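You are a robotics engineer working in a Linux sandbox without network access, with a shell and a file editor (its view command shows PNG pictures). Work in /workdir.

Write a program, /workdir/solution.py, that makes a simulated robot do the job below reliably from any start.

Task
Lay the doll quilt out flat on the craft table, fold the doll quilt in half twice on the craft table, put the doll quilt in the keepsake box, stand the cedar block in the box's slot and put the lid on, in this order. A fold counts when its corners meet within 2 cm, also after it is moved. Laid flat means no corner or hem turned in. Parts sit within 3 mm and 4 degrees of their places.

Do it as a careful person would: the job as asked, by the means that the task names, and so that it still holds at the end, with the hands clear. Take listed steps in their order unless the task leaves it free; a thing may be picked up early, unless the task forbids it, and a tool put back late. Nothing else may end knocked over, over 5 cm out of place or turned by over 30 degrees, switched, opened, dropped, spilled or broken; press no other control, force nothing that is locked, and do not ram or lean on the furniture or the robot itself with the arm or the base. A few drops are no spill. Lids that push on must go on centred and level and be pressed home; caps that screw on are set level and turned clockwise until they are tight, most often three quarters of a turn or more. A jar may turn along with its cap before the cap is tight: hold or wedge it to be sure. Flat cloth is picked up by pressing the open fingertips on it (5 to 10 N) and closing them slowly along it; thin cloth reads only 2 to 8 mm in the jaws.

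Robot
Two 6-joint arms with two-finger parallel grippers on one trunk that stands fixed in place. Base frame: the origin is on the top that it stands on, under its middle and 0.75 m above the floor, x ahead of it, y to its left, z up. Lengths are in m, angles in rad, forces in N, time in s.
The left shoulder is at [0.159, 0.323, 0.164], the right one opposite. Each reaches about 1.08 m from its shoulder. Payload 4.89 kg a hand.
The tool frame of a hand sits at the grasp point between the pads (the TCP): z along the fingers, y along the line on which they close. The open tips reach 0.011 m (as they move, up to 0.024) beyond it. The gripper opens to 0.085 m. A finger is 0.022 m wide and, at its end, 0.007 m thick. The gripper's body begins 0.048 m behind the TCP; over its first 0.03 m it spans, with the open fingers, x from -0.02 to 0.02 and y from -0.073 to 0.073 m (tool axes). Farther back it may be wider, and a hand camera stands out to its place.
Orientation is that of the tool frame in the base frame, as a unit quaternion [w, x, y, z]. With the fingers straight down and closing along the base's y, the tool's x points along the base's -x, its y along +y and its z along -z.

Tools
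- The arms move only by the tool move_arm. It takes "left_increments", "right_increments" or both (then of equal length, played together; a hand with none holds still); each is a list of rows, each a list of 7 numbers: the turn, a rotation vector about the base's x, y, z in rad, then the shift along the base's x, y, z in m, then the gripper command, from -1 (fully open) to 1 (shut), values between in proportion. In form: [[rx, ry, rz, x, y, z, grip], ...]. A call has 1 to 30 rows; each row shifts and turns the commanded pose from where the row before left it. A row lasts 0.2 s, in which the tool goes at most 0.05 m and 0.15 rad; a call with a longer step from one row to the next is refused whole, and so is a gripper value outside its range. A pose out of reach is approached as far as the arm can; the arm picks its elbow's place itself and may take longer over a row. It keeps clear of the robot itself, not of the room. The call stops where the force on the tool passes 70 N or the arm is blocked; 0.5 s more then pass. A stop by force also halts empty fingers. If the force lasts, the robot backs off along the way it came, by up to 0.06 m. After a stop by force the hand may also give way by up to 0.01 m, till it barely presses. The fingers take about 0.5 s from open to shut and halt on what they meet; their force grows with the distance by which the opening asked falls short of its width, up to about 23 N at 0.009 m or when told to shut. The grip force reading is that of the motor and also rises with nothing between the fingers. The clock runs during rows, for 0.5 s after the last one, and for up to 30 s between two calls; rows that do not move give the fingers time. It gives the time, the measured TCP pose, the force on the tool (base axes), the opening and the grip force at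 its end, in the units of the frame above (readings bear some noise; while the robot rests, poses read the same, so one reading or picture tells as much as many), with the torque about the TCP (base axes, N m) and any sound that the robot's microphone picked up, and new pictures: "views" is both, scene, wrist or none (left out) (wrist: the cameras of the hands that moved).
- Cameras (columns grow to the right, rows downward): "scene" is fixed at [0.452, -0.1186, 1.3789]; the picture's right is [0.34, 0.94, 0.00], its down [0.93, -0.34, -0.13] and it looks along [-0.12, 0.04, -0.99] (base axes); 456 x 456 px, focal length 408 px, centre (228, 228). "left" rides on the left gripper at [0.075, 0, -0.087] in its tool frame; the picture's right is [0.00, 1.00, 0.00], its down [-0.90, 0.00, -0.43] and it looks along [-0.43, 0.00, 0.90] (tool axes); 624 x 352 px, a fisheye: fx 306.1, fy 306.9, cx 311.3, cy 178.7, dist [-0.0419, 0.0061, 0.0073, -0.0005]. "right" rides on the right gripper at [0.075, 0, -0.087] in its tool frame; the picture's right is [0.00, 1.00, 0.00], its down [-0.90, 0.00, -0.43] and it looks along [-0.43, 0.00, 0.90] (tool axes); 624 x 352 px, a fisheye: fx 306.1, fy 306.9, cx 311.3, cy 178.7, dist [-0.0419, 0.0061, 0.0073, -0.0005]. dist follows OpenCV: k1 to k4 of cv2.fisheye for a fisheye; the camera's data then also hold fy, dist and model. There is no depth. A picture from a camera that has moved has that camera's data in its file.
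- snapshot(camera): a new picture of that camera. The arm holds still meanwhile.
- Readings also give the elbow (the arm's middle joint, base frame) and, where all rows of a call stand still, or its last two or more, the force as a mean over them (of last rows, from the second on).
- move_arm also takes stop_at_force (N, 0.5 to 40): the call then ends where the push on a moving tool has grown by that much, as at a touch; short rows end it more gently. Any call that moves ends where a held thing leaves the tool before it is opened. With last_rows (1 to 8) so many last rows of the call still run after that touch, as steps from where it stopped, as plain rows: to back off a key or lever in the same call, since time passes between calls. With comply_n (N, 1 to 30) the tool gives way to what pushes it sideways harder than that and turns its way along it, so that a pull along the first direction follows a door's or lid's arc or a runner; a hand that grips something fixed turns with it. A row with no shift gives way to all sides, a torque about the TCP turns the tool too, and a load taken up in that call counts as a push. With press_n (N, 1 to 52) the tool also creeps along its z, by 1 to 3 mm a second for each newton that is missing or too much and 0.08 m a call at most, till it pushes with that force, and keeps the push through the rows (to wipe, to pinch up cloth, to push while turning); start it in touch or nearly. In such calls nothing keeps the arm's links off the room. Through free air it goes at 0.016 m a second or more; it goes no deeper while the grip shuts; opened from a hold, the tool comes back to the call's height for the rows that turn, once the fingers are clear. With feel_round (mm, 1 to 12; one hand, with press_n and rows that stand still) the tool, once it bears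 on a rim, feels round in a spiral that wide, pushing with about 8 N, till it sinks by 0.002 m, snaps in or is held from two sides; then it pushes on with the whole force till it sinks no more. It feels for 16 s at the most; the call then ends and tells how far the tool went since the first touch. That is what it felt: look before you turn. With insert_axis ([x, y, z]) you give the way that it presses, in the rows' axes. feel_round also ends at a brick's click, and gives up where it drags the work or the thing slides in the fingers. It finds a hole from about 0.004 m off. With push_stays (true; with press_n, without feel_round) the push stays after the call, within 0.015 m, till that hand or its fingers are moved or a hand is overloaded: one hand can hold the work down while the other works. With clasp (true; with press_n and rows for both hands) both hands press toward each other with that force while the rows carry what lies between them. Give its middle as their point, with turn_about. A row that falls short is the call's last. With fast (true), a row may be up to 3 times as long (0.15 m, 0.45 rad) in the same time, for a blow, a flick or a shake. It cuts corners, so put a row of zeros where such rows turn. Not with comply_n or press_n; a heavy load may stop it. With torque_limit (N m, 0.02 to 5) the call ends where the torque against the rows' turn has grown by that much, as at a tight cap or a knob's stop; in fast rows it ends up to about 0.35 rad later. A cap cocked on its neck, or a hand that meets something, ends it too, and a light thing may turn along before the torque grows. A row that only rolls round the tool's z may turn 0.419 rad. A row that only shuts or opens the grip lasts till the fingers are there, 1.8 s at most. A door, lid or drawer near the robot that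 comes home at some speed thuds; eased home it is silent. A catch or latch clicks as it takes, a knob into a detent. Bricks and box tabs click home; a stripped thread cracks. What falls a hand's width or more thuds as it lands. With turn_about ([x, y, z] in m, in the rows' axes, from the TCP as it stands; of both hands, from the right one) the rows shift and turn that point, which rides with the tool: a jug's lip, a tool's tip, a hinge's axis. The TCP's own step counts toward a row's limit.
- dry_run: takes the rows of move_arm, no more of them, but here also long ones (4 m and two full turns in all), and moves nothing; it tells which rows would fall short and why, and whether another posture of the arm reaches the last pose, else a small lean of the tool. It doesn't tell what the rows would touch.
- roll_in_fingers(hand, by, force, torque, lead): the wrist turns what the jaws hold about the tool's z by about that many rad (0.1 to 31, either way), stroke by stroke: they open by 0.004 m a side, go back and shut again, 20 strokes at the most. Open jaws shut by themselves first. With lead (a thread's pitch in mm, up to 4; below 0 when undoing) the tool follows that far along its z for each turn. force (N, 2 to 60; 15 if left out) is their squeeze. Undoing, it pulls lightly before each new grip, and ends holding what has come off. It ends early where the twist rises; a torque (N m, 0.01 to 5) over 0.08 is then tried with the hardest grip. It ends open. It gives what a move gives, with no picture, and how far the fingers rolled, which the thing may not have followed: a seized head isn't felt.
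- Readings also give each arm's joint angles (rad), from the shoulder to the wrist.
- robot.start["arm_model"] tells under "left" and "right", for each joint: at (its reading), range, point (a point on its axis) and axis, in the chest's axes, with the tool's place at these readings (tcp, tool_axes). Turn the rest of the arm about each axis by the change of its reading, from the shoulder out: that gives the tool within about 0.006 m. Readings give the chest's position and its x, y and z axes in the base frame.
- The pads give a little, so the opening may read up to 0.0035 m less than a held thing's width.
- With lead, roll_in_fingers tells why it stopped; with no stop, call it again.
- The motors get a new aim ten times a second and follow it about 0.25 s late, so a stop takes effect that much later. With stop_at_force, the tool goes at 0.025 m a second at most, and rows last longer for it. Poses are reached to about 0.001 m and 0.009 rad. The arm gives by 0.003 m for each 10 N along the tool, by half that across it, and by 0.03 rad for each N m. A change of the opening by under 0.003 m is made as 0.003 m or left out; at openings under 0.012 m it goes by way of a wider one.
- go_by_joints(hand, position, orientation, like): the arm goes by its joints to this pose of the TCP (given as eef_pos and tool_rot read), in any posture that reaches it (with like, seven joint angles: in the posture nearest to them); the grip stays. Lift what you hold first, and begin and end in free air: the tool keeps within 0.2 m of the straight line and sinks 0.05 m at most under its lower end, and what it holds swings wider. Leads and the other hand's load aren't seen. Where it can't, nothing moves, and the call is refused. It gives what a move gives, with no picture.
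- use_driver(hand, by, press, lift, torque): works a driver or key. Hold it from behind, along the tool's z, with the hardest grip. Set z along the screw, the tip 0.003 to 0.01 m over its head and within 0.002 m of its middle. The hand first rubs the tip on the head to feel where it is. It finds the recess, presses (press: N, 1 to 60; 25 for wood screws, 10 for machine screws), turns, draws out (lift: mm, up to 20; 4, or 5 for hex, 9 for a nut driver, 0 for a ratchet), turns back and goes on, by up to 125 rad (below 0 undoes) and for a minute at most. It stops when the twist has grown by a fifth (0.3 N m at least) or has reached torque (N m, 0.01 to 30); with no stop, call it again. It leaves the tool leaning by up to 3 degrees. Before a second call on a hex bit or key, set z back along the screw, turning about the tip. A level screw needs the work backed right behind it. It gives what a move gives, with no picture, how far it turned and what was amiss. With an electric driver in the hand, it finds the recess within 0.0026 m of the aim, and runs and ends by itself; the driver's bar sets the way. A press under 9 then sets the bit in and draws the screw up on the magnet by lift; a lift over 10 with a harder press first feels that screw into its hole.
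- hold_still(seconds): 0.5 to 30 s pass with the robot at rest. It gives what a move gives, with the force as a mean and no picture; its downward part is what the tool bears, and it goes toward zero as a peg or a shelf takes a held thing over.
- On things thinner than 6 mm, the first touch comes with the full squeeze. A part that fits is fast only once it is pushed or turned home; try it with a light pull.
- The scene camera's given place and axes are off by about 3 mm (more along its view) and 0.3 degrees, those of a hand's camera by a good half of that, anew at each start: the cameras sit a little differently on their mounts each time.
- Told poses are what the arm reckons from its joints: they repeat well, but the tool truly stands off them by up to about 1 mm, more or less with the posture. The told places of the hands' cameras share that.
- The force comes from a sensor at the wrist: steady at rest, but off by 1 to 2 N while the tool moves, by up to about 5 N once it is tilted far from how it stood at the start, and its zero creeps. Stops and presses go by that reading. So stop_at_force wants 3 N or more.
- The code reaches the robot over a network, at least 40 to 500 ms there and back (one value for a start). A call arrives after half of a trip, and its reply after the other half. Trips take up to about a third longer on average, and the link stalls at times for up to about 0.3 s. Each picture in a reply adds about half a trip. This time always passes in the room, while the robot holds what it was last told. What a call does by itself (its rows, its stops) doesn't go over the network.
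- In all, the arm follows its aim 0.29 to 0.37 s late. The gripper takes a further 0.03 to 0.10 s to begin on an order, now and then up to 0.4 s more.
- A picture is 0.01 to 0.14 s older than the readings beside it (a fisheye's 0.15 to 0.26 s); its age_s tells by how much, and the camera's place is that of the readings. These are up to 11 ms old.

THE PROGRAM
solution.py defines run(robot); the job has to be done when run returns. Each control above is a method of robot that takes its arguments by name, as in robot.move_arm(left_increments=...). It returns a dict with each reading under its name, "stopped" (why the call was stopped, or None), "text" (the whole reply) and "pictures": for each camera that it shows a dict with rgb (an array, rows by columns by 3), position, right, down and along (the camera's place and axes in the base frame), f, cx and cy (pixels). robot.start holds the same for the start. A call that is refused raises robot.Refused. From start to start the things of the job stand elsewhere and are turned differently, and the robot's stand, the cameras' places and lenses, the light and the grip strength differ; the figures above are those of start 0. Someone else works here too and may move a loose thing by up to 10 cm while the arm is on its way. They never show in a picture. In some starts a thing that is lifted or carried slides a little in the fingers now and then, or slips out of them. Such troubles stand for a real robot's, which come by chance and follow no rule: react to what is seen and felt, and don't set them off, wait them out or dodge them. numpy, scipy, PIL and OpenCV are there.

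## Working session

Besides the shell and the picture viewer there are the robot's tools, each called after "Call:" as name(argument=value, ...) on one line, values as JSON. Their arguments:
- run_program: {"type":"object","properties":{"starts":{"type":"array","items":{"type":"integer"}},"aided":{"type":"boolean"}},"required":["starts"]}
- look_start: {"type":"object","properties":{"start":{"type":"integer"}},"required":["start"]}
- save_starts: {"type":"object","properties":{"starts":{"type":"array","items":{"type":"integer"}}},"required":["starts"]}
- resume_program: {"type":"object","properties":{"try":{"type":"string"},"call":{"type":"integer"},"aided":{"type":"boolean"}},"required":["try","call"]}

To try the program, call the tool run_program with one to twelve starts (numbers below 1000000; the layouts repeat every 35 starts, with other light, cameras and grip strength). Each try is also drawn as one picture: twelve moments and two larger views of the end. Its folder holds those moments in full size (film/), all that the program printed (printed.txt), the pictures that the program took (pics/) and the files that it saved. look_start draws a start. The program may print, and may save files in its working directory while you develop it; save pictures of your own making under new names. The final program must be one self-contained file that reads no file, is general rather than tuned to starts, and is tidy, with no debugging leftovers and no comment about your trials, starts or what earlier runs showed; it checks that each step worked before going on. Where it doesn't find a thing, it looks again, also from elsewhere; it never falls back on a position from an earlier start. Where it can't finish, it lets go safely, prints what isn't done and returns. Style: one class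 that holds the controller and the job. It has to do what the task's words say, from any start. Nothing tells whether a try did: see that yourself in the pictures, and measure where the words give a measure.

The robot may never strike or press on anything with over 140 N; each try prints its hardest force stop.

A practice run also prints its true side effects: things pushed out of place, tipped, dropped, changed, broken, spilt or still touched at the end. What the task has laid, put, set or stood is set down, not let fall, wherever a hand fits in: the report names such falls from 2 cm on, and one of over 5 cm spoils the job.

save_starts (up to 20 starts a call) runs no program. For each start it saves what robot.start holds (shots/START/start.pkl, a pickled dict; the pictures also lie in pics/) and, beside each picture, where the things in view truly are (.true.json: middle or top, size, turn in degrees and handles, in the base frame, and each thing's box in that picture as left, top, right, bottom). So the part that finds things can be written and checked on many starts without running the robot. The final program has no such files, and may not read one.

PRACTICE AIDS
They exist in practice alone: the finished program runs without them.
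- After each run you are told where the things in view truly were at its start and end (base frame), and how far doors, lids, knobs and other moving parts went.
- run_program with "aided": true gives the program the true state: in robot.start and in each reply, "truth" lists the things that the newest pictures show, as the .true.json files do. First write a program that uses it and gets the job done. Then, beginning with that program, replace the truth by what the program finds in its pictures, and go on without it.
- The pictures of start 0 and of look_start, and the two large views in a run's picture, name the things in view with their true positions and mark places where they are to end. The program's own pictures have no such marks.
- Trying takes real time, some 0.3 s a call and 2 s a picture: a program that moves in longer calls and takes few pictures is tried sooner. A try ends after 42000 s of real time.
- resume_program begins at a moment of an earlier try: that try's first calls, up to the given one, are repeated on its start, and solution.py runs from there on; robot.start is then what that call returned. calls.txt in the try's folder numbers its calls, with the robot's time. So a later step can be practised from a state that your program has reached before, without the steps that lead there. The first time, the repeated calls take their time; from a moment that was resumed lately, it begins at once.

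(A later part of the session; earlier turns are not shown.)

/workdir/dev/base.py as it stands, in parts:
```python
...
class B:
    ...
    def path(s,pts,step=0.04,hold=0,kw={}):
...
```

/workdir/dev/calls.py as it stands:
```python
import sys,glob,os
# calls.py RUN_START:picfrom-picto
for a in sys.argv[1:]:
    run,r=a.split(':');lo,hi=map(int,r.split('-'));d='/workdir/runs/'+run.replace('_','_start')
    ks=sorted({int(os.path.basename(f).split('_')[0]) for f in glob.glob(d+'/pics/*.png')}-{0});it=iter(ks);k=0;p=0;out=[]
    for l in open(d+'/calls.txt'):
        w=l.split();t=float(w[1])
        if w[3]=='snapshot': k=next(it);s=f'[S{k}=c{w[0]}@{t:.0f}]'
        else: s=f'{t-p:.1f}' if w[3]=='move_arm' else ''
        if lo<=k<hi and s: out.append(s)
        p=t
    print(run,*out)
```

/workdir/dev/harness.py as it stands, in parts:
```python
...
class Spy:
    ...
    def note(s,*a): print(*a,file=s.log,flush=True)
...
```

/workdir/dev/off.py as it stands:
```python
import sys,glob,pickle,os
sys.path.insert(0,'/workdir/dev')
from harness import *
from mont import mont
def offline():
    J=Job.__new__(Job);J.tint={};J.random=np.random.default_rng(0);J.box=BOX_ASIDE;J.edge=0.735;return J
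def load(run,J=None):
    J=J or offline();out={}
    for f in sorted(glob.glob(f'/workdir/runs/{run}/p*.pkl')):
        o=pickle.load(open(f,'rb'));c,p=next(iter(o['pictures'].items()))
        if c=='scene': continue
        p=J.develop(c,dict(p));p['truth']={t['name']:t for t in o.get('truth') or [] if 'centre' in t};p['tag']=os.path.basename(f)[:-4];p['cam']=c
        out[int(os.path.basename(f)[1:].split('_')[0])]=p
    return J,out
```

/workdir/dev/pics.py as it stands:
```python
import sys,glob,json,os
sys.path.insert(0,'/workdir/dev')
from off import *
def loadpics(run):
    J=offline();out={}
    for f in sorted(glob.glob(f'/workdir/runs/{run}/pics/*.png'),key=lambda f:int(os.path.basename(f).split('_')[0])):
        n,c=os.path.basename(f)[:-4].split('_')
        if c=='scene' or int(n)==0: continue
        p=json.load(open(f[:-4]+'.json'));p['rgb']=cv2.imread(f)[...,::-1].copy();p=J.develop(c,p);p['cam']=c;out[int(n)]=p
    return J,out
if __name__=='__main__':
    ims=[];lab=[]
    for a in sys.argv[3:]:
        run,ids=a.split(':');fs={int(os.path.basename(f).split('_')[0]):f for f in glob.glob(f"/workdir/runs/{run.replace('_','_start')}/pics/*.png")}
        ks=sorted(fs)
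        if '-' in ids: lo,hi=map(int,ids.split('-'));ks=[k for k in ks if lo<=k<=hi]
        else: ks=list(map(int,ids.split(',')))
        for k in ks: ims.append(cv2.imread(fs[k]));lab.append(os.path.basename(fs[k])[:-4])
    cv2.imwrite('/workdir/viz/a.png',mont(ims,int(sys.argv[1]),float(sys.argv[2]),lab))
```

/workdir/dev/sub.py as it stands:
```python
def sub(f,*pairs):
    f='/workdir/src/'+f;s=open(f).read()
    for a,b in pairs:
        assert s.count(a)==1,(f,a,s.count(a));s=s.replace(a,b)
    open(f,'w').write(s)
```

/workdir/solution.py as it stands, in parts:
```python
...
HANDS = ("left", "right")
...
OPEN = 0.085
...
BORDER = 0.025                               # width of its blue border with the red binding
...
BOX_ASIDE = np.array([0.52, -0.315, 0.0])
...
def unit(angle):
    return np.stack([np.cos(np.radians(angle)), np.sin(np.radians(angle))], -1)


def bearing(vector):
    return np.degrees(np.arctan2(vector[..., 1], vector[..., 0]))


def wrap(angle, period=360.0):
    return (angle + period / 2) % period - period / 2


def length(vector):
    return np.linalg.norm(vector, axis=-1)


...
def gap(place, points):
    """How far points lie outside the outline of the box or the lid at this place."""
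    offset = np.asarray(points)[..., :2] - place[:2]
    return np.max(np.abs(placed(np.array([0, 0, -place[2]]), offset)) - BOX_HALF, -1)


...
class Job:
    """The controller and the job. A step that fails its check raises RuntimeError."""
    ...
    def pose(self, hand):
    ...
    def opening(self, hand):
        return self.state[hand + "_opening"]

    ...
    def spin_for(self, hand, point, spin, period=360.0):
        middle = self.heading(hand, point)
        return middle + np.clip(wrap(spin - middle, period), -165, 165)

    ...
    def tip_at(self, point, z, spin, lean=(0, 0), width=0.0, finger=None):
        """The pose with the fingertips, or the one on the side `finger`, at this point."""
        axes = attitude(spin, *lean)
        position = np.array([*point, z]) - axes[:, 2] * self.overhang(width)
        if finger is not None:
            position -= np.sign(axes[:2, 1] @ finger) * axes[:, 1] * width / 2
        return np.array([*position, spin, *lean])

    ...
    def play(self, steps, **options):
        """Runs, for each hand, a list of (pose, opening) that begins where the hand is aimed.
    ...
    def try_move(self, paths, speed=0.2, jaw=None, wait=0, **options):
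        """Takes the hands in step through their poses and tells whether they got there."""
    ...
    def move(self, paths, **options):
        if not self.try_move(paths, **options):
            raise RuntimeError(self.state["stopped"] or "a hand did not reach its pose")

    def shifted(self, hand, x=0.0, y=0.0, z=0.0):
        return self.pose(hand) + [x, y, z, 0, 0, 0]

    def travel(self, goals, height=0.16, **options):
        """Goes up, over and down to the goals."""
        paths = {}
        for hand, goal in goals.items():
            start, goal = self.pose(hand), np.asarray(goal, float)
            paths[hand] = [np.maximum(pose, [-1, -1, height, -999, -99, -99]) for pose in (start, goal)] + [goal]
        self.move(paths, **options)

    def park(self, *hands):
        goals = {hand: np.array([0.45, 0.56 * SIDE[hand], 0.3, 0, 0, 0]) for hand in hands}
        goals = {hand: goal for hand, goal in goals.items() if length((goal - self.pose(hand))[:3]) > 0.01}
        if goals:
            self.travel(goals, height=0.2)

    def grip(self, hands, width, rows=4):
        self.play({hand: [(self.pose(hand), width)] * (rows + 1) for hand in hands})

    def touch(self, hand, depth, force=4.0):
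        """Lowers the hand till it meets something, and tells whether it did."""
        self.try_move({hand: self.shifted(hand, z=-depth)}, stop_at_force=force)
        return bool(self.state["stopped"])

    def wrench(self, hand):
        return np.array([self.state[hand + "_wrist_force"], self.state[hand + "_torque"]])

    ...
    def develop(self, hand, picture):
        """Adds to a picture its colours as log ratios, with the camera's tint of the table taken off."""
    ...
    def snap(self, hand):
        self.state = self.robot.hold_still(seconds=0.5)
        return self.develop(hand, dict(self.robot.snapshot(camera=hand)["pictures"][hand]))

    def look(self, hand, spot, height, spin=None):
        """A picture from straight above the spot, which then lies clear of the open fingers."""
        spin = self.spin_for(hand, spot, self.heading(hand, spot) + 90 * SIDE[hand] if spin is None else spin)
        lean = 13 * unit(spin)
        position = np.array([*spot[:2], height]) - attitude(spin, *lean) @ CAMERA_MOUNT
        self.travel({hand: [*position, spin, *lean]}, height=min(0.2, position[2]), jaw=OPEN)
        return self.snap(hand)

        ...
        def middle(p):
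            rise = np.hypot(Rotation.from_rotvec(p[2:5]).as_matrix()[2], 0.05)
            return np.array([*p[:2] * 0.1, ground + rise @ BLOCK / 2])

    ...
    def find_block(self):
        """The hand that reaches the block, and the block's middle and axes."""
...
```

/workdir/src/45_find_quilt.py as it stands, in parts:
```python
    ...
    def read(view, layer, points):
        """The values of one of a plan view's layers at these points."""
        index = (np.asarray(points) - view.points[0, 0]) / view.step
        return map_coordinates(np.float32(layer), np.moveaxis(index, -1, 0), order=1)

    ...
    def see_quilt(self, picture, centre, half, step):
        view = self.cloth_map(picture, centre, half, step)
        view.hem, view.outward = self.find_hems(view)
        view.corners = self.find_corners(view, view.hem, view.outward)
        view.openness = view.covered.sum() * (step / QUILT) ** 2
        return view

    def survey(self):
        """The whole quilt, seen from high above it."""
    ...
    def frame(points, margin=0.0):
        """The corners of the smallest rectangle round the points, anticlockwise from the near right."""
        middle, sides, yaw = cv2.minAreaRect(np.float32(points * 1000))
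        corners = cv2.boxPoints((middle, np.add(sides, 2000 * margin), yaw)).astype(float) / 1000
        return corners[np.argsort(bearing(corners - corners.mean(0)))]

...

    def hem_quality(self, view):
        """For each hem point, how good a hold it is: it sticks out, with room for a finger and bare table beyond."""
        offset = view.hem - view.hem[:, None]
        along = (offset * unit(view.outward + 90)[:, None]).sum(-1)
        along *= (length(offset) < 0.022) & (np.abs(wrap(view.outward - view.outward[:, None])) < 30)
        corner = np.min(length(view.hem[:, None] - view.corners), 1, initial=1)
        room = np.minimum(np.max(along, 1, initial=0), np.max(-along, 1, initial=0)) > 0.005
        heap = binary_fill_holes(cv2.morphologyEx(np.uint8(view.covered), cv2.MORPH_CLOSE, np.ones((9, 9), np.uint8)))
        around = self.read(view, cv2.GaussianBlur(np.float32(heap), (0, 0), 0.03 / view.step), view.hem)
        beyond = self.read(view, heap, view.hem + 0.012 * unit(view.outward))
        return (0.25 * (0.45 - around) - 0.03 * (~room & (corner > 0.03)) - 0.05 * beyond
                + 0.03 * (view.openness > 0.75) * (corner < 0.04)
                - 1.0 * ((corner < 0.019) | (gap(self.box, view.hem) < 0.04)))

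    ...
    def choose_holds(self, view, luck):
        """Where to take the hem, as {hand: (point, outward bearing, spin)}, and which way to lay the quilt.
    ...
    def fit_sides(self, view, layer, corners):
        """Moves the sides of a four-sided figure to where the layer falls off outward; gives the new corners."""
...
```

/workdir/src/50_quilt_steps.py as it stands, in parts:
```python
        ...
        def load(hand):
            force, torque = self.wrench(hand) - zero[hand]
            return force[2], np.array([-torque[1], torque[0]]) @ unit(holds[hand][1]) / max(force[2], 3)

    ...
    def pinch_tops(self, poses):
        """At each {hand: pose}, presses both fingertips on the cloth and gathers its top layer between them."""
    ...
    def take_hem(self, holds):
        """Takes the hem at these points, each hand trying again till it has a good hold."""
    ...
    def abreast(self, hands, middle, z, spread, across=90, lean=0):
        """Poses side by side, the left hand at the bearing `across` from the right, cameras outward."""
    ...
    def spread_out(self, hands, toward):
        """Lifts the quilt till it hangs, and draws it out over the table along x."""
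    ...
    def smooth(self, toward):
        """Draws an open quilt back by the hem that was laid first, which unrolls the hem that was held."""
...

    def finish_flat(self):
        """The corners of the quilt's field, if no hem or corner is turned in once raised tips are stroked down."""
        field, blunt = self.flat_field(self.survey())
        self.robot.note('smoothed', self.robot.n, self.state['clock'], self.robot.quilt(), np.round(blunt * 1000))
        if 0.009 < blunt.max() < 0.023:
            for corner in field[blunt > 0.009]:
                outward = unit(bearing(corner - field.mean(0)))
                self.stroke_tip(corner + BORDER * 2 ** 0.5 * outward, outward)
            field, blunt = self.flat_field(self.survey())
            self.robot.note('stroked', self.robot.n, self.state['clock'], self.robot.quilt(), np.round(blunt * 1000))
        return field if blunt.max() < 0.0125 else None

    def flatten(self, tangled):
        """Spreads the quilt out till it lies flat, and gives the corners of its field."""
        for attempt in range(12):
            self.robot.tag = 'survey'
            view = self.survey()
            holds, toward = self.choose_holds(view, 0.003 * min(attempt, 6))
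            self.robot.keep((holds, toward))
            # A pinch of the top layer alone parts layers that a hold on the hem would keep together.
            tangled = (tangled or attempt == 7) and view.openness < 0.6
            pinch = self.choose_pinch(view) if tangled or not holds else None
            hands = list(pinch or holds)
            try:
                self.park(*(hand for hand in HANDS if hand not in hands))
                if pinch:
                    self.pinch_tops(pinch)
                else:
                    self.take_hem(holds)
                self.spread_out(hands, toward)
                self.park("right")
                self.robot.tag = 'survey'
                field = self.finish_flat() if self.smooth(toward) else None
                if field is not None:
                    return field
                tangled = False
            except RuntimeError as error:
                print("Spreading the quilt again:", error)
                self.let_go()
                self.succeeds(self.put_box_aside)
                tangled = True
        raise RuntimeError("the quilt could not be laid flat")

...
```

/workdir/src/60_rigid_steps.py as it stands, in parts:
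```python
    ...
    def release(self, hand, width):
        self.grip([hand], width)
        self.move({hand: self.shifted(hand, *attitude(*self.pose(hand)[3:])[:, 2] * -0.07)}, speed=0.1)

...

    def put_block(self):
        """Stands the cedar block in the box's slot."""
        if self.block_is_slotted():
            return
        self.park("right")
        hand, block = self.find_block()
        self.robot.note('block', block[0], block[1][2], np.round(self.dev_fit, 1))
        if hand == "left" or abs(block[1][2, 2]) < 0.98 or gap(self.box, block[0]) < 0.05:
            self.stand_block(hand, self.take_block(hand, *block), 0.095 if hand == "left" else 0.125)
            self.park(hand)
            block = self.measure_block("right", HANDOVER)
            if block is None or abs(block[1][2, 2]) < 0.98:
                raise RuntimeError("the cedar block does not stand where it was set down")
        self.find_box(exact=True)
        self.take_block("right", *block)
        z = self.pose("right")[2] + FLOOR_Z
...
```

View /workdir/viz/a.png

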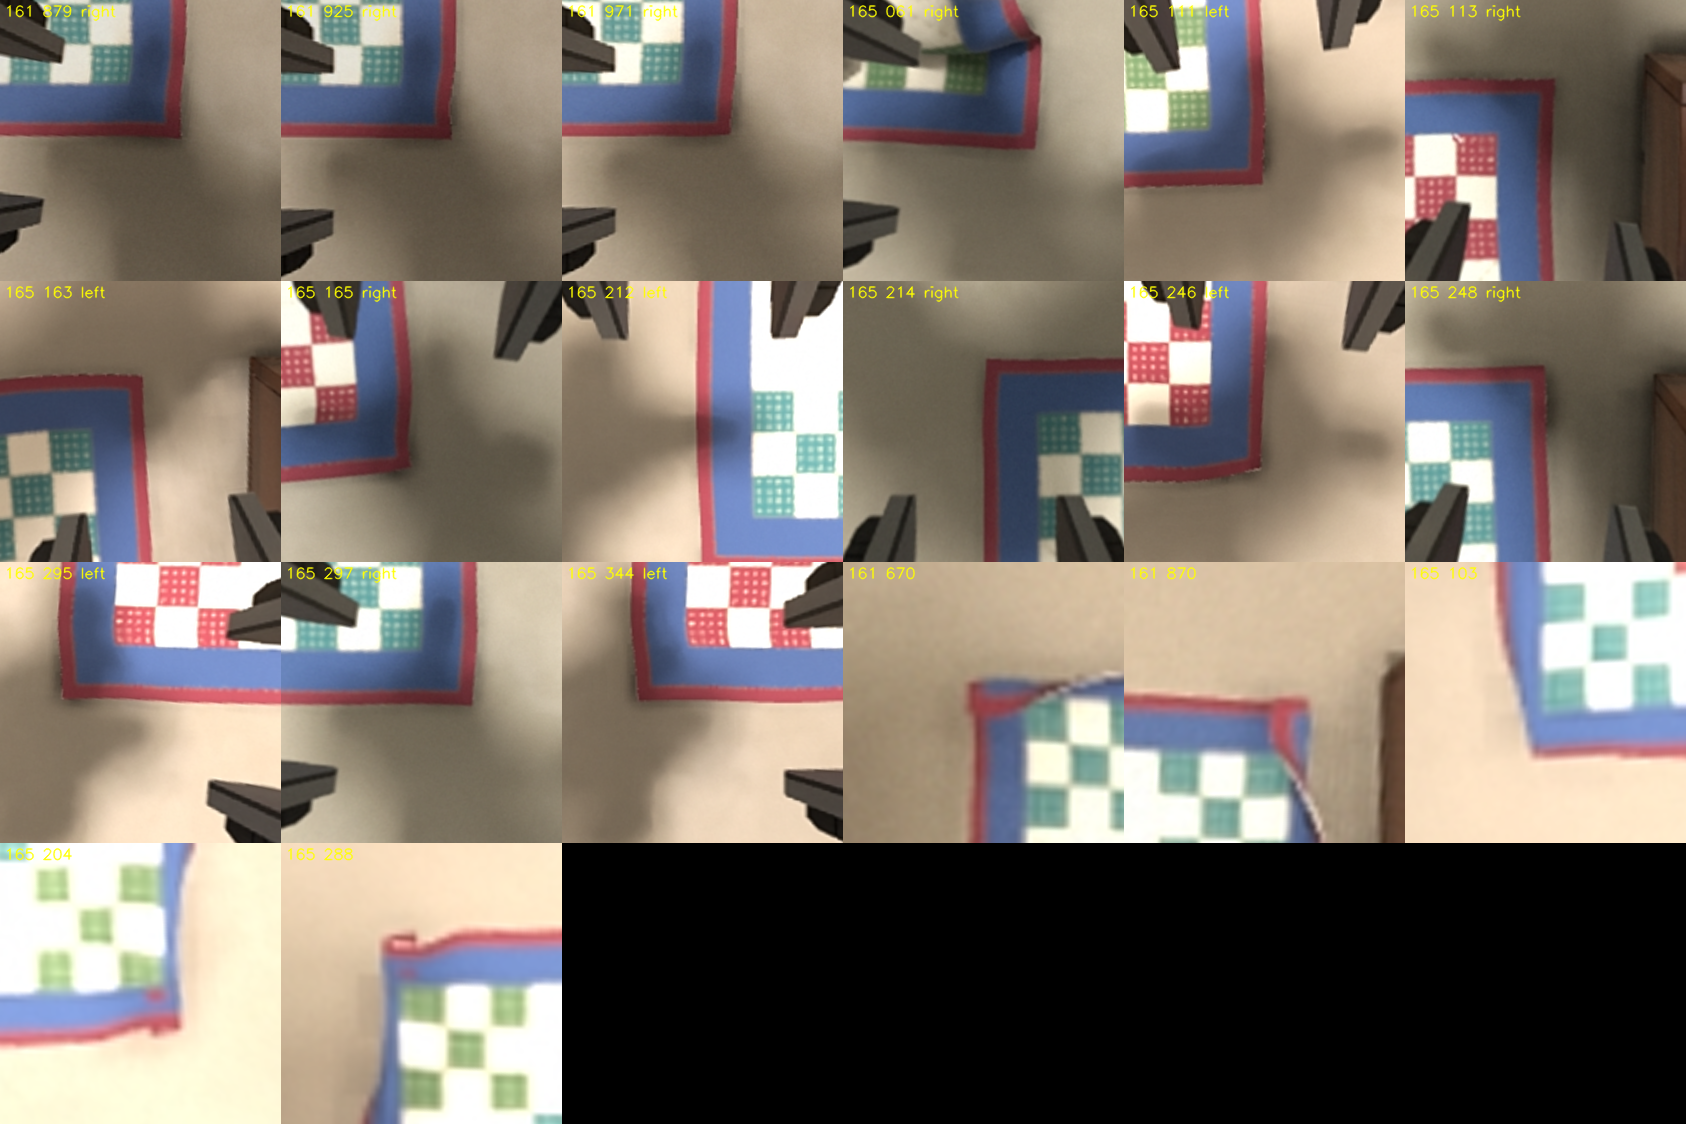

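```bash
cd /workdir && cat > /tmp/e4.py <<'EOF'
import sys; sys.path.insert(0,'/workdir/dev')
from sub import sub
sub('45_find_quilt.py',
('''    def hem_quality(self, view):
''','''    def turned_hems(self, view):
        """For each corner at which a hem is turned in: where it belongs, the way along that hem and the way out."""
        field = self.fit_sides(view, -view.blue, self.frame(view.hem, -BORDER))
        corners = field + BORDER * 2 ** 0.5 * unit(bearing(field - field.mean(0)))
        for i, corner in enumerate(corners):
            ways = unit(bearing(corners[[i - 1, i - 3]] - corner))
            lines = np.linspace(corner + 0.03 * ways, corner + 0.09 * ways, 9)
            missing = length(lines[:, :, None] - view.hem).min(2).mean(0)
            if missing.max() > 0.006:
                yield corner, ways[missing.argmax()], -ways[1 - missing.argmax()]

    def hem_quality(self, view):
'''))
sub('50_quilt_steps.py',
('''    def finish_flat(self):
''','''    def wipe_hem(self, corner, along, outward):
        """Holds the quilt down with one hand, while the other wipes out a hem that has caught on top at this corner."""
        across, end = 135 + wrap(bearing(outward) - 135, 180), corner + 0.012 * along
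        wiper, holder = HANDS if outward @ unit(across) > 0 else HANDS[::-1]
        if gap(self.box, np.linspace(end, end - 0.28 * outward, 9) - 0.02 * along).min() < 0.022:
            return
        self.travel(self.abreast(HANDS, end - 0.175 * outward, 0.045, 0.21, across), jaw=0)
        for hand in HANDS:
            self.touch(hand, 0.03)
        self.play({holder: [(self.pose(holder), 0)] * 4}, press_n=15, push_stays=True)
        self.try_move({wiper: self.shifted(wiper, *0.07 * outward)}, speed=0.03, press_n=5)
        self.move({hand: self.shifted(hand, z=0.06) for hand in HANDS})
        self.park(*HANDS)

    def finish_flat(self):
'''),
('''        for attempt in range(12):
''','''        stubborn = 0
        for attempt in range(12):
'''),
('''            hands = list(pinch or holds)
''','''            hands = list(pinch or holds)
            # A hem that stays turned in has caught. It is wiped out, and the quilt turned over to get at both faces.
            stubborn += view.openness > 0.95
            if view.openness > 0.95 and stubborn % 4 == 0:
                toward = -toward
'''),
('''                if field is not None:
                    return field
''','''                if field is None and stubborn > 2:
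                    field = self.wipe_flat()
                if field is not None:
                    return field
'''),
('''    def flatten(self, tangled):
''','''    def wipe_flat(self):
        """The corners of the quilt's field, if it lies flat once its turned hems are wiped out."""
        view = self.survey()
        if view.openness < 0.95 or len(view.hem) < 100:
            return None
        for hem in self.turned_hems(view):
            self.wipe_hem(*hem)
        return self.finish_flat()

    def flatten(self, tangled):
'''))
sub('60_rigid_steps.py',
('''    def put_block(self):
''','''    def draw_block(self, hand, middle):
        """Draws the block away from the box's wall with a fingertip, to make room for a grip."""
        self.travel({hand: self.tip_at(middle[:2], 2 * middle[2] + 0.015, self.spin_for(hand, middle, -90))}, jaw=0)
        self.touch(hand, middle[2] + 0.015)
        self.try_move({hand: self.shifted(hand, y=0.13)}, speed=0.04, press_n=4)
        self.move({hand: self.shifted(hand, z=0.08)})
        self.park(hand)

    def put_block(self):
'''),
('''        if hand == "left" or abs(block[1][2, 2]) < 0.98''','''        if 0 < gap(self.box, block[0]) < (0.13 if abs(block[1][2, 2]) < 0.98 else 0.045):
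            self.draw_block(hand, block[0])
            hand, block = self.find_block()
        if hand == "left" or abs(block[1][2, 2]) < 0.98'''))
EOF
python /tmp/e4.py; python dev/final.py; cp solution.py solution_v6.py; python dev/calls.py 134_165:150-160
cd dev; cat > t_q3.py <<'EOF'
from pics import *
import pickle
J=offline()
for run,n,p in pickle.load(open('/tmp/A.pkl','rb')):
    if n in (670,870,780,154,204,288):
        v=J.see_quilt(p,p['position'][:2],(0.33,0.25),0.002);print(run,n,[np.round(np.array(h),2).tolist() for h in J.turned_hems(v)])
for f in sorted(glob.glob(f'/workdir/runs/134_start165/pics/0*.png'))[3:]:
    c=f[:-4].split('_')[-1]
    if c not in J.tint: p=json.load(open(f[:-4]+'.json'));p['rgb']=cv2.imread(f)[...,::-1].copy();J.develop(c,p)
s=open('/workdir/solution_v6.py').read()
s+=f'''

def run(robot):
    J=Job(robot);J.tint={{h:np.float32(v) for h,v in {({h:v.tolist() for h,v in J.tint.items()})}.items()}};J.box=BOX_ASIDE;J.lid=np.array([0.33,0.55,0]);J.edge=0.735
    def say(t): print(t,round(J.state['clock']),[np.round(np.array(x['own_corners'])*1000).astype(int).tolist() for x in J.state.get('truth') or [] if 'own_corners' in x],flush=True)
    old=J.wipe_hem
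    def wipe(*a): old(*a);J.snap('left');say('wiped %s'%np.round(a,2).tolist())
    J.wipe_hem=wipe
    v=J.survey();holds,toward=J.choose_holds(v,0);say('begin %d'%toward)
    J.take_hem(holds);J.spread_out(list(holds),-toward);J.park('right');print(J.smooth(-toward));say('flipped')
    print(J.wipe_flat());say('end')
    J.draw_block('left',np.array([0.605,0.406,0.009]));J.look('left',(0.6,0.45),0.4)
'''
open('/workdir/solution.py','w').write(s)
EOF
python t_q3.py; grep -h "table edge" ../runs/129_start13*/log.txt | cut -c1-40
```

```text
1399 lines; longest 123
134_165 [S154=c122@308] 2.5 [S157=c125@311] 2.8 6.8 2.4
161 670 [[[0.61, 0.22], [-0.04, -1.0], [1.0, -0.02]]]
161 780 [[[0.23, 0.23], [1.0, 0.02], [-0.02, 1.0]]]
161 870 [[[0.64, -0.15], [-1.0, 0.01], [-0.01, -1.0]]]
165 154 [[[0.25, 0.23], [0.07, -1.0], [-1.0, -0.08]]]
165 204 [[[0.23, -0.14], [1.0, -0.0], [0.01, -1.0]]]
165 288 [[[0.65, 0.23], [-1.0, 0.02], [0.0, 1.0]]]
  table edge 0.7357 [1.7 0.7 0.1]
  table edge 0.6852 [ 0.5  0.6 -0.2]
  table edge 0.6857000000000001 [ 1.4 -0
  table edge 0.6854 [ 0.5  0.4 -0.6]
  table edge 0.6854 [ 1.3  0.1 -0.1]
  table edge 0.6858000000000001 [ 0.6 -0
```

Call:
resume_program(try="134_start165", call=122, aided=true)

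```text
start 165: the program ran to its end; ended at 494 s after 77 calls; force stops 0; side effects: none; picture: runs/135_start165/film.png
truly, at the start (base frame, m): doll quilt middle [0.417, 0.044, 0.02], its own corners [[0.438, 0.013, 0.001], [0.511, 0.098, 0.007], [0.396, 0.168, 0.001], [0.307, -0.068, 0.002]], 28% lying open; craft table top [0.34, 0.05, 0.0], turned 90.0 degrees; keepsake box top [0.467, -0.24, 0.006], turned -86.0 degrees; keepsake box middle [0.486, -0.239, 0.032], turned -86.0 degrees; cedar block middle [0.605, 0.406, 0.009], turned 96.0 degrees; keepsake box lid middle [0.407, 0.426, 0.022], turned -162.0 degrees
truly, at the end (base frame, m): doll quilt middle [0.474, 0.01, 0.002], its own corners [[0.272, -0.148, 0.006], [0.324, 0.204, 0.02], [0.683, 0.161, 0.006], [0.631, -0.144, 0.015]], 94% lying open; craft table top [0.34, 0.05, 0.0], turned 90.0 degrees; keepsake box top [0.519, -0.333, 0.006], turned -1.0 degrees; keepsake box middle [0.519, -0.314, 0.032], turned -1.0 degrees; cedar block middle [0.608, 0.447, 0.009], turned 96.0 degrees; keepsake box lid middle [0.332, 0.55, 0.022], turned 180.0 degrees; cedar block board middle [0.679, 0.352, 0.004], turned 98.0 degrees
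begin 1 311 [[[274, -131, 9], [645, -110, 1], [622, 263, 1], [287, 235, 9]]]
True
flipped 410 [[[273, -136, 5], [283, 225, 20], [644, 236, 3], [639, -103, 5]]]
wiped [[0.64, -0.14], [-1.0, -0.0], [-0.0, -1.0]] 451 [[[272, -148, 6], [324, 204, 20], [683, 161, 6], [631, -144, 15]]]
None
end 467 [[[272, -148, 6], [324, 204, 20], [683, 161, 6], [631, -144, 15]]]
```

```bash
cd /workdir && cp solution.py /tmp/driver.py; cp solution_v6.py solution.py; python dev/pics.py 4 0.75 135_165:1-400; python dev/calls.py 135_165:0-400 2>&1 | tail -1 | cut -c1-900; tail -3 runs/135_start165/calls.txt
```

```text
StopIteration
197 492.5 s move_arm
198 493.6 s hold_still
199 493.7 s snapshot
```

View /workdir/viz/a.png

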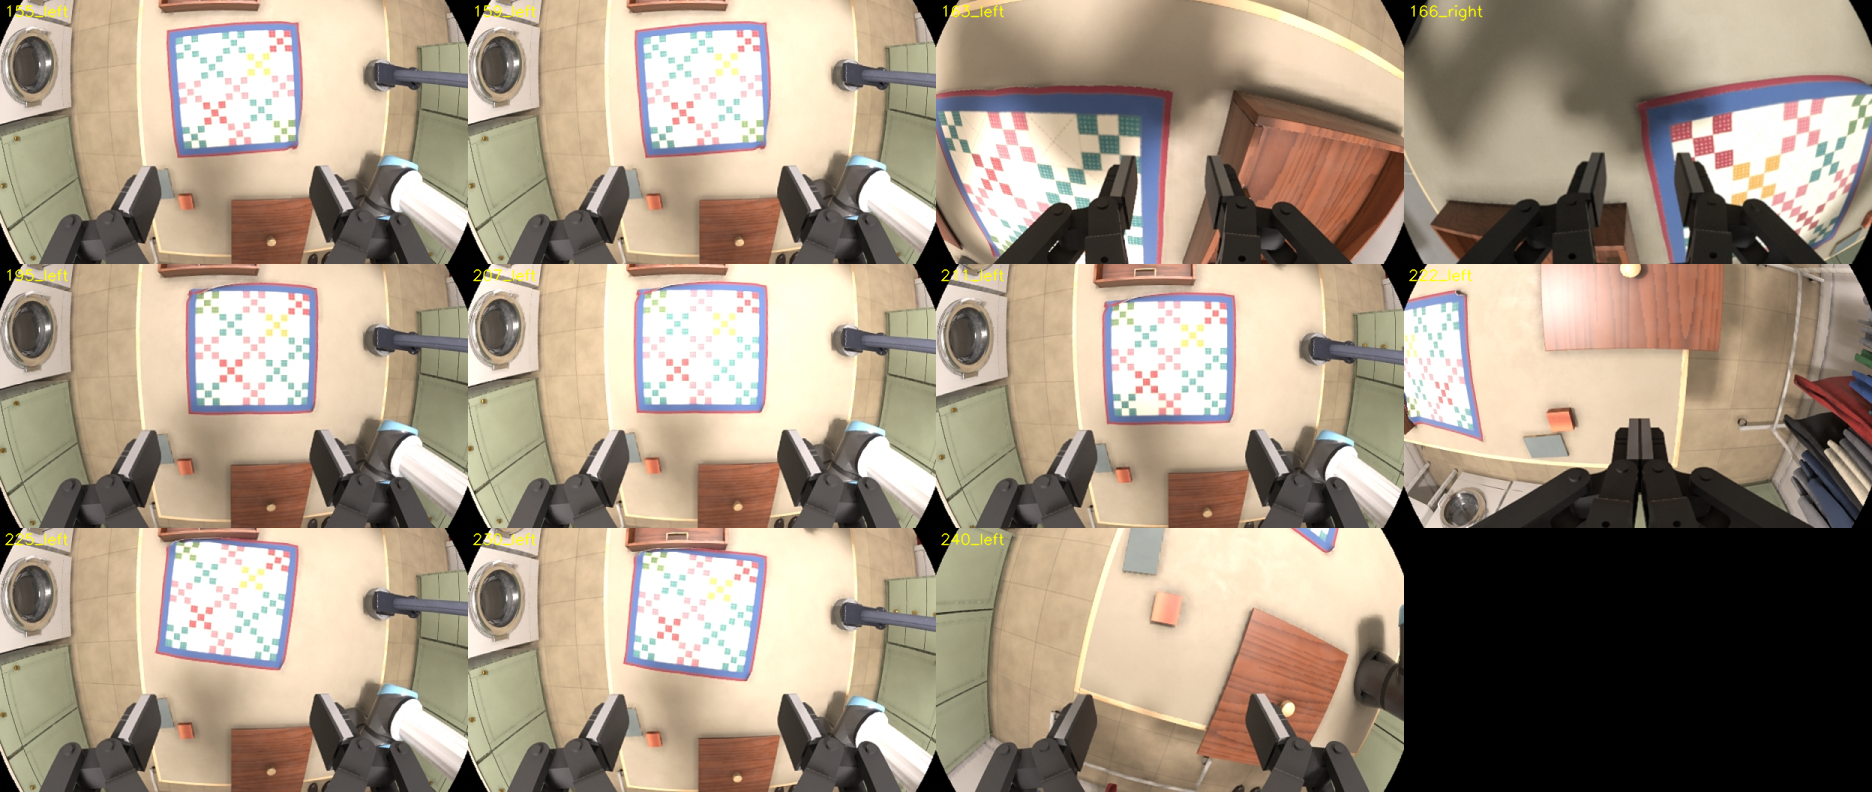

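```bash
cd /workdir && cat > /tmp/e5.py <<'EOF'
import sys; sys.path.insert(0,'/workdir/dev')
from sub import sub
sub('50_quilt_steps.py',
('''        """Holds the quilt down with one hand,''','''        """Holds the quilt with one hand,'''),
('''        self.travel(self.abreast(HANDS, end - 0.175 * outward, 0.045, 0.21, across), jaw=0)
        for hand in HANDS:
            self.touch(hand, 0.03)
        self.play({holder: [(self.pose(holder), 0)] * 4}, press_n=15, push_stays=True)
        self.try_move({wiper: self.shifted(wiper, *0.07 * outward)}, speed=0.03, press_n=5)
''','''        poses = self.abreast(HANDS, end - 0.17 * outward, 0.045, 0.21, across)
        self.pinch_tops({holder: poses[holder] + [*0.026 * along, 0, 0, 0, 0]})
        self.travel({wiper: poses[wiper]}, jaw=0)
        self.touch(wiper, 0.03)
        self.try_move({wiper: self.shifted(wiper, z=0.002)}, wait=2)
        self.try_move({wiper: self.shifted(wiper, *0.065 * outward)}, stop_at_force=15)
        self.robot.note('wipe', self.pose(wiper)[:3], self.wrench(wiper)[0], self.opening(holder), self.state["stopped"])
        self.grip([holder], 0.052)
'''),
('''        self.pinch_tops({holder: poses[holder] + [*0.026 * along, 0, 0, 0, 0]})
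        self.travel({wiper: poses[wiper]}, jaw=0)
''','''        self.travel(poses, jaw=0)
        self.pinch_tops({holder: poses[holder] + [*0.026 * along, 0, 0, 0, 0]})
'''),
("stubborn % 4 == 0:","stubborn in (7, 10):"),
("stubborn > 2:","stubborn > 4:"))
sub('60_rigid_steps.py',
('''        """Draws the block away from the box's wall with a fingertip, to make room for a grip."""
        self.travel({hand: self.tip_at(middle[:2], 2 * middle[2] + 0.015, self.spin_for(hand, middle, -90))}, jaw=0)
        self.touch(hand, middle[2] + 0.015)
        self.try_move({hand: self.shifted(hand, y=0.13)}, speed=0.04, press_n=4)
        self.move({hand: self.shifted(hand, z=0.08)})
''','''        """Slides the block away from the box, with the fingers closing along the wall, to make room for a true grip."""
        inward = min(self.box[2] + np.arange(0, 360, 90), key=lambda turn: gap(self.box, middle[:2] + 0.01 * unit(turn)))
        spin = self.spin_for(hand, middle, inward)
        self.travel({hand: self.tip_at(middle[:2] - 0.004 * unit(inward), middle[2] + 0.055, spin)}, jaw=OPEN)
        if not self.touch(hand, 0.06, force=5):
            self.grip([hand], 0)
            self.try_move({hand: self.shifted(hand, y=0.15, z=0.002)}, speed=0.05)
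        self.release(hand, OPEN)
'''))
EOF
python /tmp/e5.py; python dev/final.py; cp solution.py solution_v6.py; python - <<'EOF'
s=open('/workdir/solution_v6.py').read()
s=s.replace("        self.grip([holder], 0.052)\n","        print('wipe', self.pose(wiper)[:3], self.wrench(wiper)[0], self.opening(holder), self.state['stopped'])\n        self.grip([holder], 0.052)\n")
d=open('/tmp/driver.py').read();d=d[d.rindex('def run(robot)'):]
d=d.replace("print(J.smooth(-toward));","")
open('/workdir/solution.py','w').write(s+'\n\n'+d)
EOF
python -c "import solution"
```

```text
1404 lines; longest 123
```

Call:
resume_program(try="134_start165", call=122, aided=true)

```text
start 165: the program ran to its end; ended at 452 s after 61 calls; force stops 0; side effects: none; picture: runs/136_start165/film.png
truly, at the start (base frame, m): doll quilt middle [0.417, 0.044, 0.02], its own corners [[0.438, 0.013, 0.001], [0.511, 0.098, 0.007], [0.396, 0.168, 0.001], [0.307, -0.068, 0.002]], 28% lying open; craft table top [0.34, 0.05, 0.0], turned 90.0 degrees; keepsake box top [0.467, -0.24, 0.006], turned -86.0 degrees; keepsake box middle [0.486, -0.239, 0.032], turned -86.0 degrees; cedar block middle [0.605, 0.406, 0.009], turned 96.0 degrees; keepsake box lid middle [0.407, 0.426, 0.022], turned -162.0 degrees
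truly, at the end (base frame, m): doll quilt middle [0.41, 0.055, 0.002], its own corners [[0.222, -0.126, 0.005], [0.249, 0.235, 0.02], [0.583, 0.232, 0.003], [0.585, -0.096, 0.018]], 91% lying open; craft table top [0.34, 0.05, 0.0], turned 90.0 degrees; keepsake box top [0.519, -0.333, 0.006], turned -1.0 degrees; keepsake box middle [0.519, -0.314, 0.032], turned -1.0 degrees; cedar block middle [0.605, 0.557, 0.009], turned 90.0 degrees; keepsake box lid middle [0.332, 0.55, 0.022], turned 180.0 degrees; cedar block board middle [0.679, 0.352, 0.004], turned 98.0 degrees
begin 1 311 [[[274, -131, 9], [645, -110, 1], [622, 263, 1], [287, 235, 9]]]
flipped 378 [[[213, -133, 5], [227, 227, 20], [585, 234, 2], [580, -102, 5]]]
wipe [ 0.5732 -0.138   0.0276] [-0.1  0.3  0.6] 0.0022 None
wiped [[0.58, -0.14], [-1.0, -0.0], [-0.0, -1.0]] 418 [[[222, -126, 5], [249, 235, 20], [583, 232, 3], [585, -96, 18]]]
None
end 423 [[[222, -126, 5], [249, 235, 20], [583, 232, 3], [585, -96, 18]]]
```

```bash
cd /workdir && cp solution_v6.py solution.py; python dev/pics.py 3 1 136_165:180-400
```

```text
(no output)
```

View /workdir/viz/a.png

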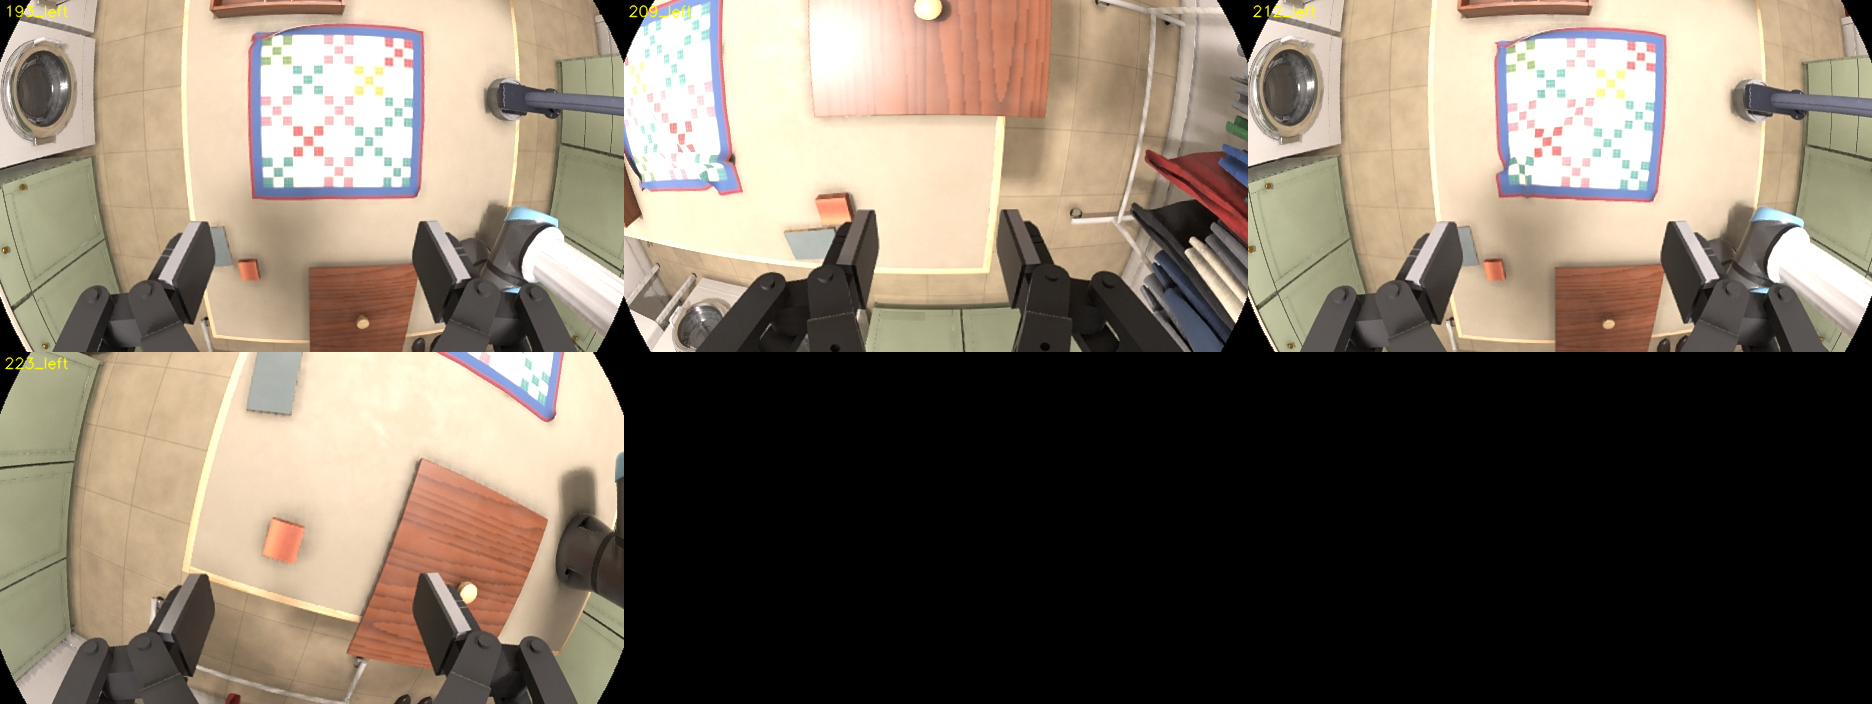

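```bash
cd /workdir && python - <<'EOF'
s=open('/workdir/solution_v6.py').read()
d=open('/tmp/driver.py').read();d=d[d.rindex('def run(robot)'):d.index("    print(J.wipe_flat())")]
d=d.replace("print(J.smooth(-toward));","")
d+='''    C=lambda:np.array([x['own_corners'] for x in J.state['truth'] if 'own_corners' in x][0])
    free=lambda:length(C()[2]-C()[3])>0.354
    corner,along,outward=np.array([0.583,-0.138]),np.array([-1.,0]),np.array([0,-1.]);end=corner+0.012*along
    poses=J.abreast(HANDS,end-0.17*outward,0.045,0.21,90);J.travel(poses,jaw=0)
    J.pinch_tops({'left':poses['left']+[*0.026*along,0,0,0,0]+np.array([0,0.04,0,0,0,0])})
    J.move({'left':J.shifted('left',y=0.08),'right':J.shifted('right',y=0.08)},speed=0.08);say('drawn')
    def wipe(n):
        c=C()[3];J.travel({'right':[c[0]-0.008,c[1]+0.03,0.04,90,0,0]},height=0.06,jaw=0);J.touch('right',0.03)
        for k in range(3):
            J.try_move({'right':J.shifted('right',y=-0.035)},speed=0.03,press_n=n);say('wipe %s %s %s'%(n,J.pose('right')[:3],J.wrench('right')[0]))
        J.try_move({'right':J.shifted('right',z=0.04)},wait=2);say('after %s'%J.opening('left'))
    def pull():
        c=C()[3];J.travel({'right':[c[0]-0.008,c[1]+0.002,0.0285,90,0,0]},height=0.07,jaw=0.045,speed=0.06,wait=2);J.grip(['right'],0);say('gripped %s'%J.opening('right'))
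        J.try_move({h:J.shifted(h,z=0.02) for h in HANDS},speed=0.05)
        J.try_move({'left':J.shifted('left',y=0.08)},stop_at_force=14);say('pulled %s %s %s'%(J.wrench('left')[0],J.opening('right'),J.opening('left')))
        J.grip(['right'],0.04);J.try_move({'right':J.shifted('right',z=0.04),'left':J.shifted('left',z=-0.018)},wait=2);say('after')
    for step in (lambda:wipe(6),pull,lambda:wipe(15)):
        step()
        if free(): break
    J.grip(['left'],0.052);J.park(*HANDS);J.survey();say('end')
'''
open('/workdir/solution.py','w').write(s+'\n\n'+d)
EOF
python -c "import solution"
```

```text
(no output)
```

Call:
resume_program(try="134_start165", call=122, aided=true)

```text
start 165: the program ran to its end; ended at 477 s after 73 calls; force stops 0; side effects: none; picture: runs/137_start165/film.png
truly, at the start (base frame, m): doll quilt middle [0.417, 0.044, 0.02], its own corners [[0.438, 0.013, 0.001], [0.511, 0.098, 0.007], [0.396, 0.168, 0.001], [0.307, -0.068, 0.002]], 28% lying open; craft table top [0.34, 0.05, 0.0], turned 90.0 degrees; keepsake box top [0.467, -0.24, 0.006], turned -86.0 degrees; keepsake box middle [0.486, -0.239, 0.032], turned -86.0 degrees; cedar block middle [0.605, 0.406, 0.009], turned 96.0 degrees; keepsake box lid middle [0.407, 0.426, 0.022], turned -162.0 degrees
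truly, at the end (base frame, m): doll quilt middle [0.449, 0.166, 0.005], its own corners [[0.35, -0.057, 0.001], [0.257, 0.233, 0.017], [0.549, 0.406, 0.001], [0.444, 0.172, 0.012]], 69% lying open; craft table top [0.34, 0.05, 0.0], turned 90.0 degrees; keepsake box top [0.519, -0.333, 0.006], turned -1.0 degrees; keepsake box middle [0.519, -0.314, 0.032], turned -1.0 degrees; cedar block middle [0.605, 0.406, 0.009], turned 96.0 degrees; keepsake box lid middle [0.332, 0.55, 0.022], turned 180.0 degrees
begin 1 311 [[[274, -131, 9], [645, -110, 1], [622, 263, 1], [287, 235, 9]]]
flipped 377 [[[211, -130, 4], [235, 227, 20], [564, 250, 2], [577, -87, 5]]]
drawn 395 [[[277, -108, 4], [218, 247, 17], [569, 321, 1], [626, 7, 5]]]
wipe 6 [0.6183 0.0051 0.026 ] [-1.5  6.8  6.4] 400 [[[277, -108, 4], [218, 247, 17], [569, 320, 1], [625, -8, 5]]]
wipe 6 [ 0.6149 -0.0194  0.0277] [-7.3 34.3  6.4] 402 [[[276, -107, 5], [218, 249, 17], [568, 311, 19], [621, -34, 6]]]
wipe 6 [ 0.6185 -0.0662  0.0243] [0.  1.8 3. ] 404 [[[288, -108, 4], [218, 251, 17], [563, 319, 25], [410, 127, 2]]]
after 0.0025 406 [[[288, -108, 4], [218, 251, 17], [563, 319, 25], [410, 127, 2]]]
gripped 0.0 416 [[[288, -108, 4], [218, 251, 17], [563, 319, 25], [402, 128, 2]]]
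pulled [-0.6 -0.9  0.4] 0.0 0.0025 421 [[[344, -66, 3], [228, 277, 17], [555, 401, 44], [438, 186, 2]]]
after 425 [[[344, -65, 3], [228, 277, 17], [558, 402, 26], [438, 185, 2]]]
wipe 15 [0.4313 0.1837 0.0255] [ 1.5  6.8 15.3] 430 [[[345, -66, 3], [245, 269, 17], [547, 403, 24], [440, 172, 2]]]
wipe 15 [0.432  0.1508 0.0256] [ 4.8 14.  15.9] 432 [[[344, -66, 3], [263, 257, 17], [536, 399, 21], [441, 146, 4]]]
wipe 15 [0.4319 0.1158 0.0256] [ 2.2 12.6 15.1] 434 [[[344, -66, 3], [274, 241, 17], [533, 398, 18], [443, 114, 2]]]
after 0.0025 436 [[[350, -56, 2], [257, 234, 17], [548, 402, 24], [444, 170, 18]]]
end 477 [[[350, -57, 1], [257, 233, 17], [549, 406, 1], [444, 172, 12]]]
```

```bash
cd /workdir && cp solution.py /tmp/driver3.py; cp solution_v6.py solution.py; python dev/pics.py 2 1.5 137_165:180-400
```

```text
(no output)
```

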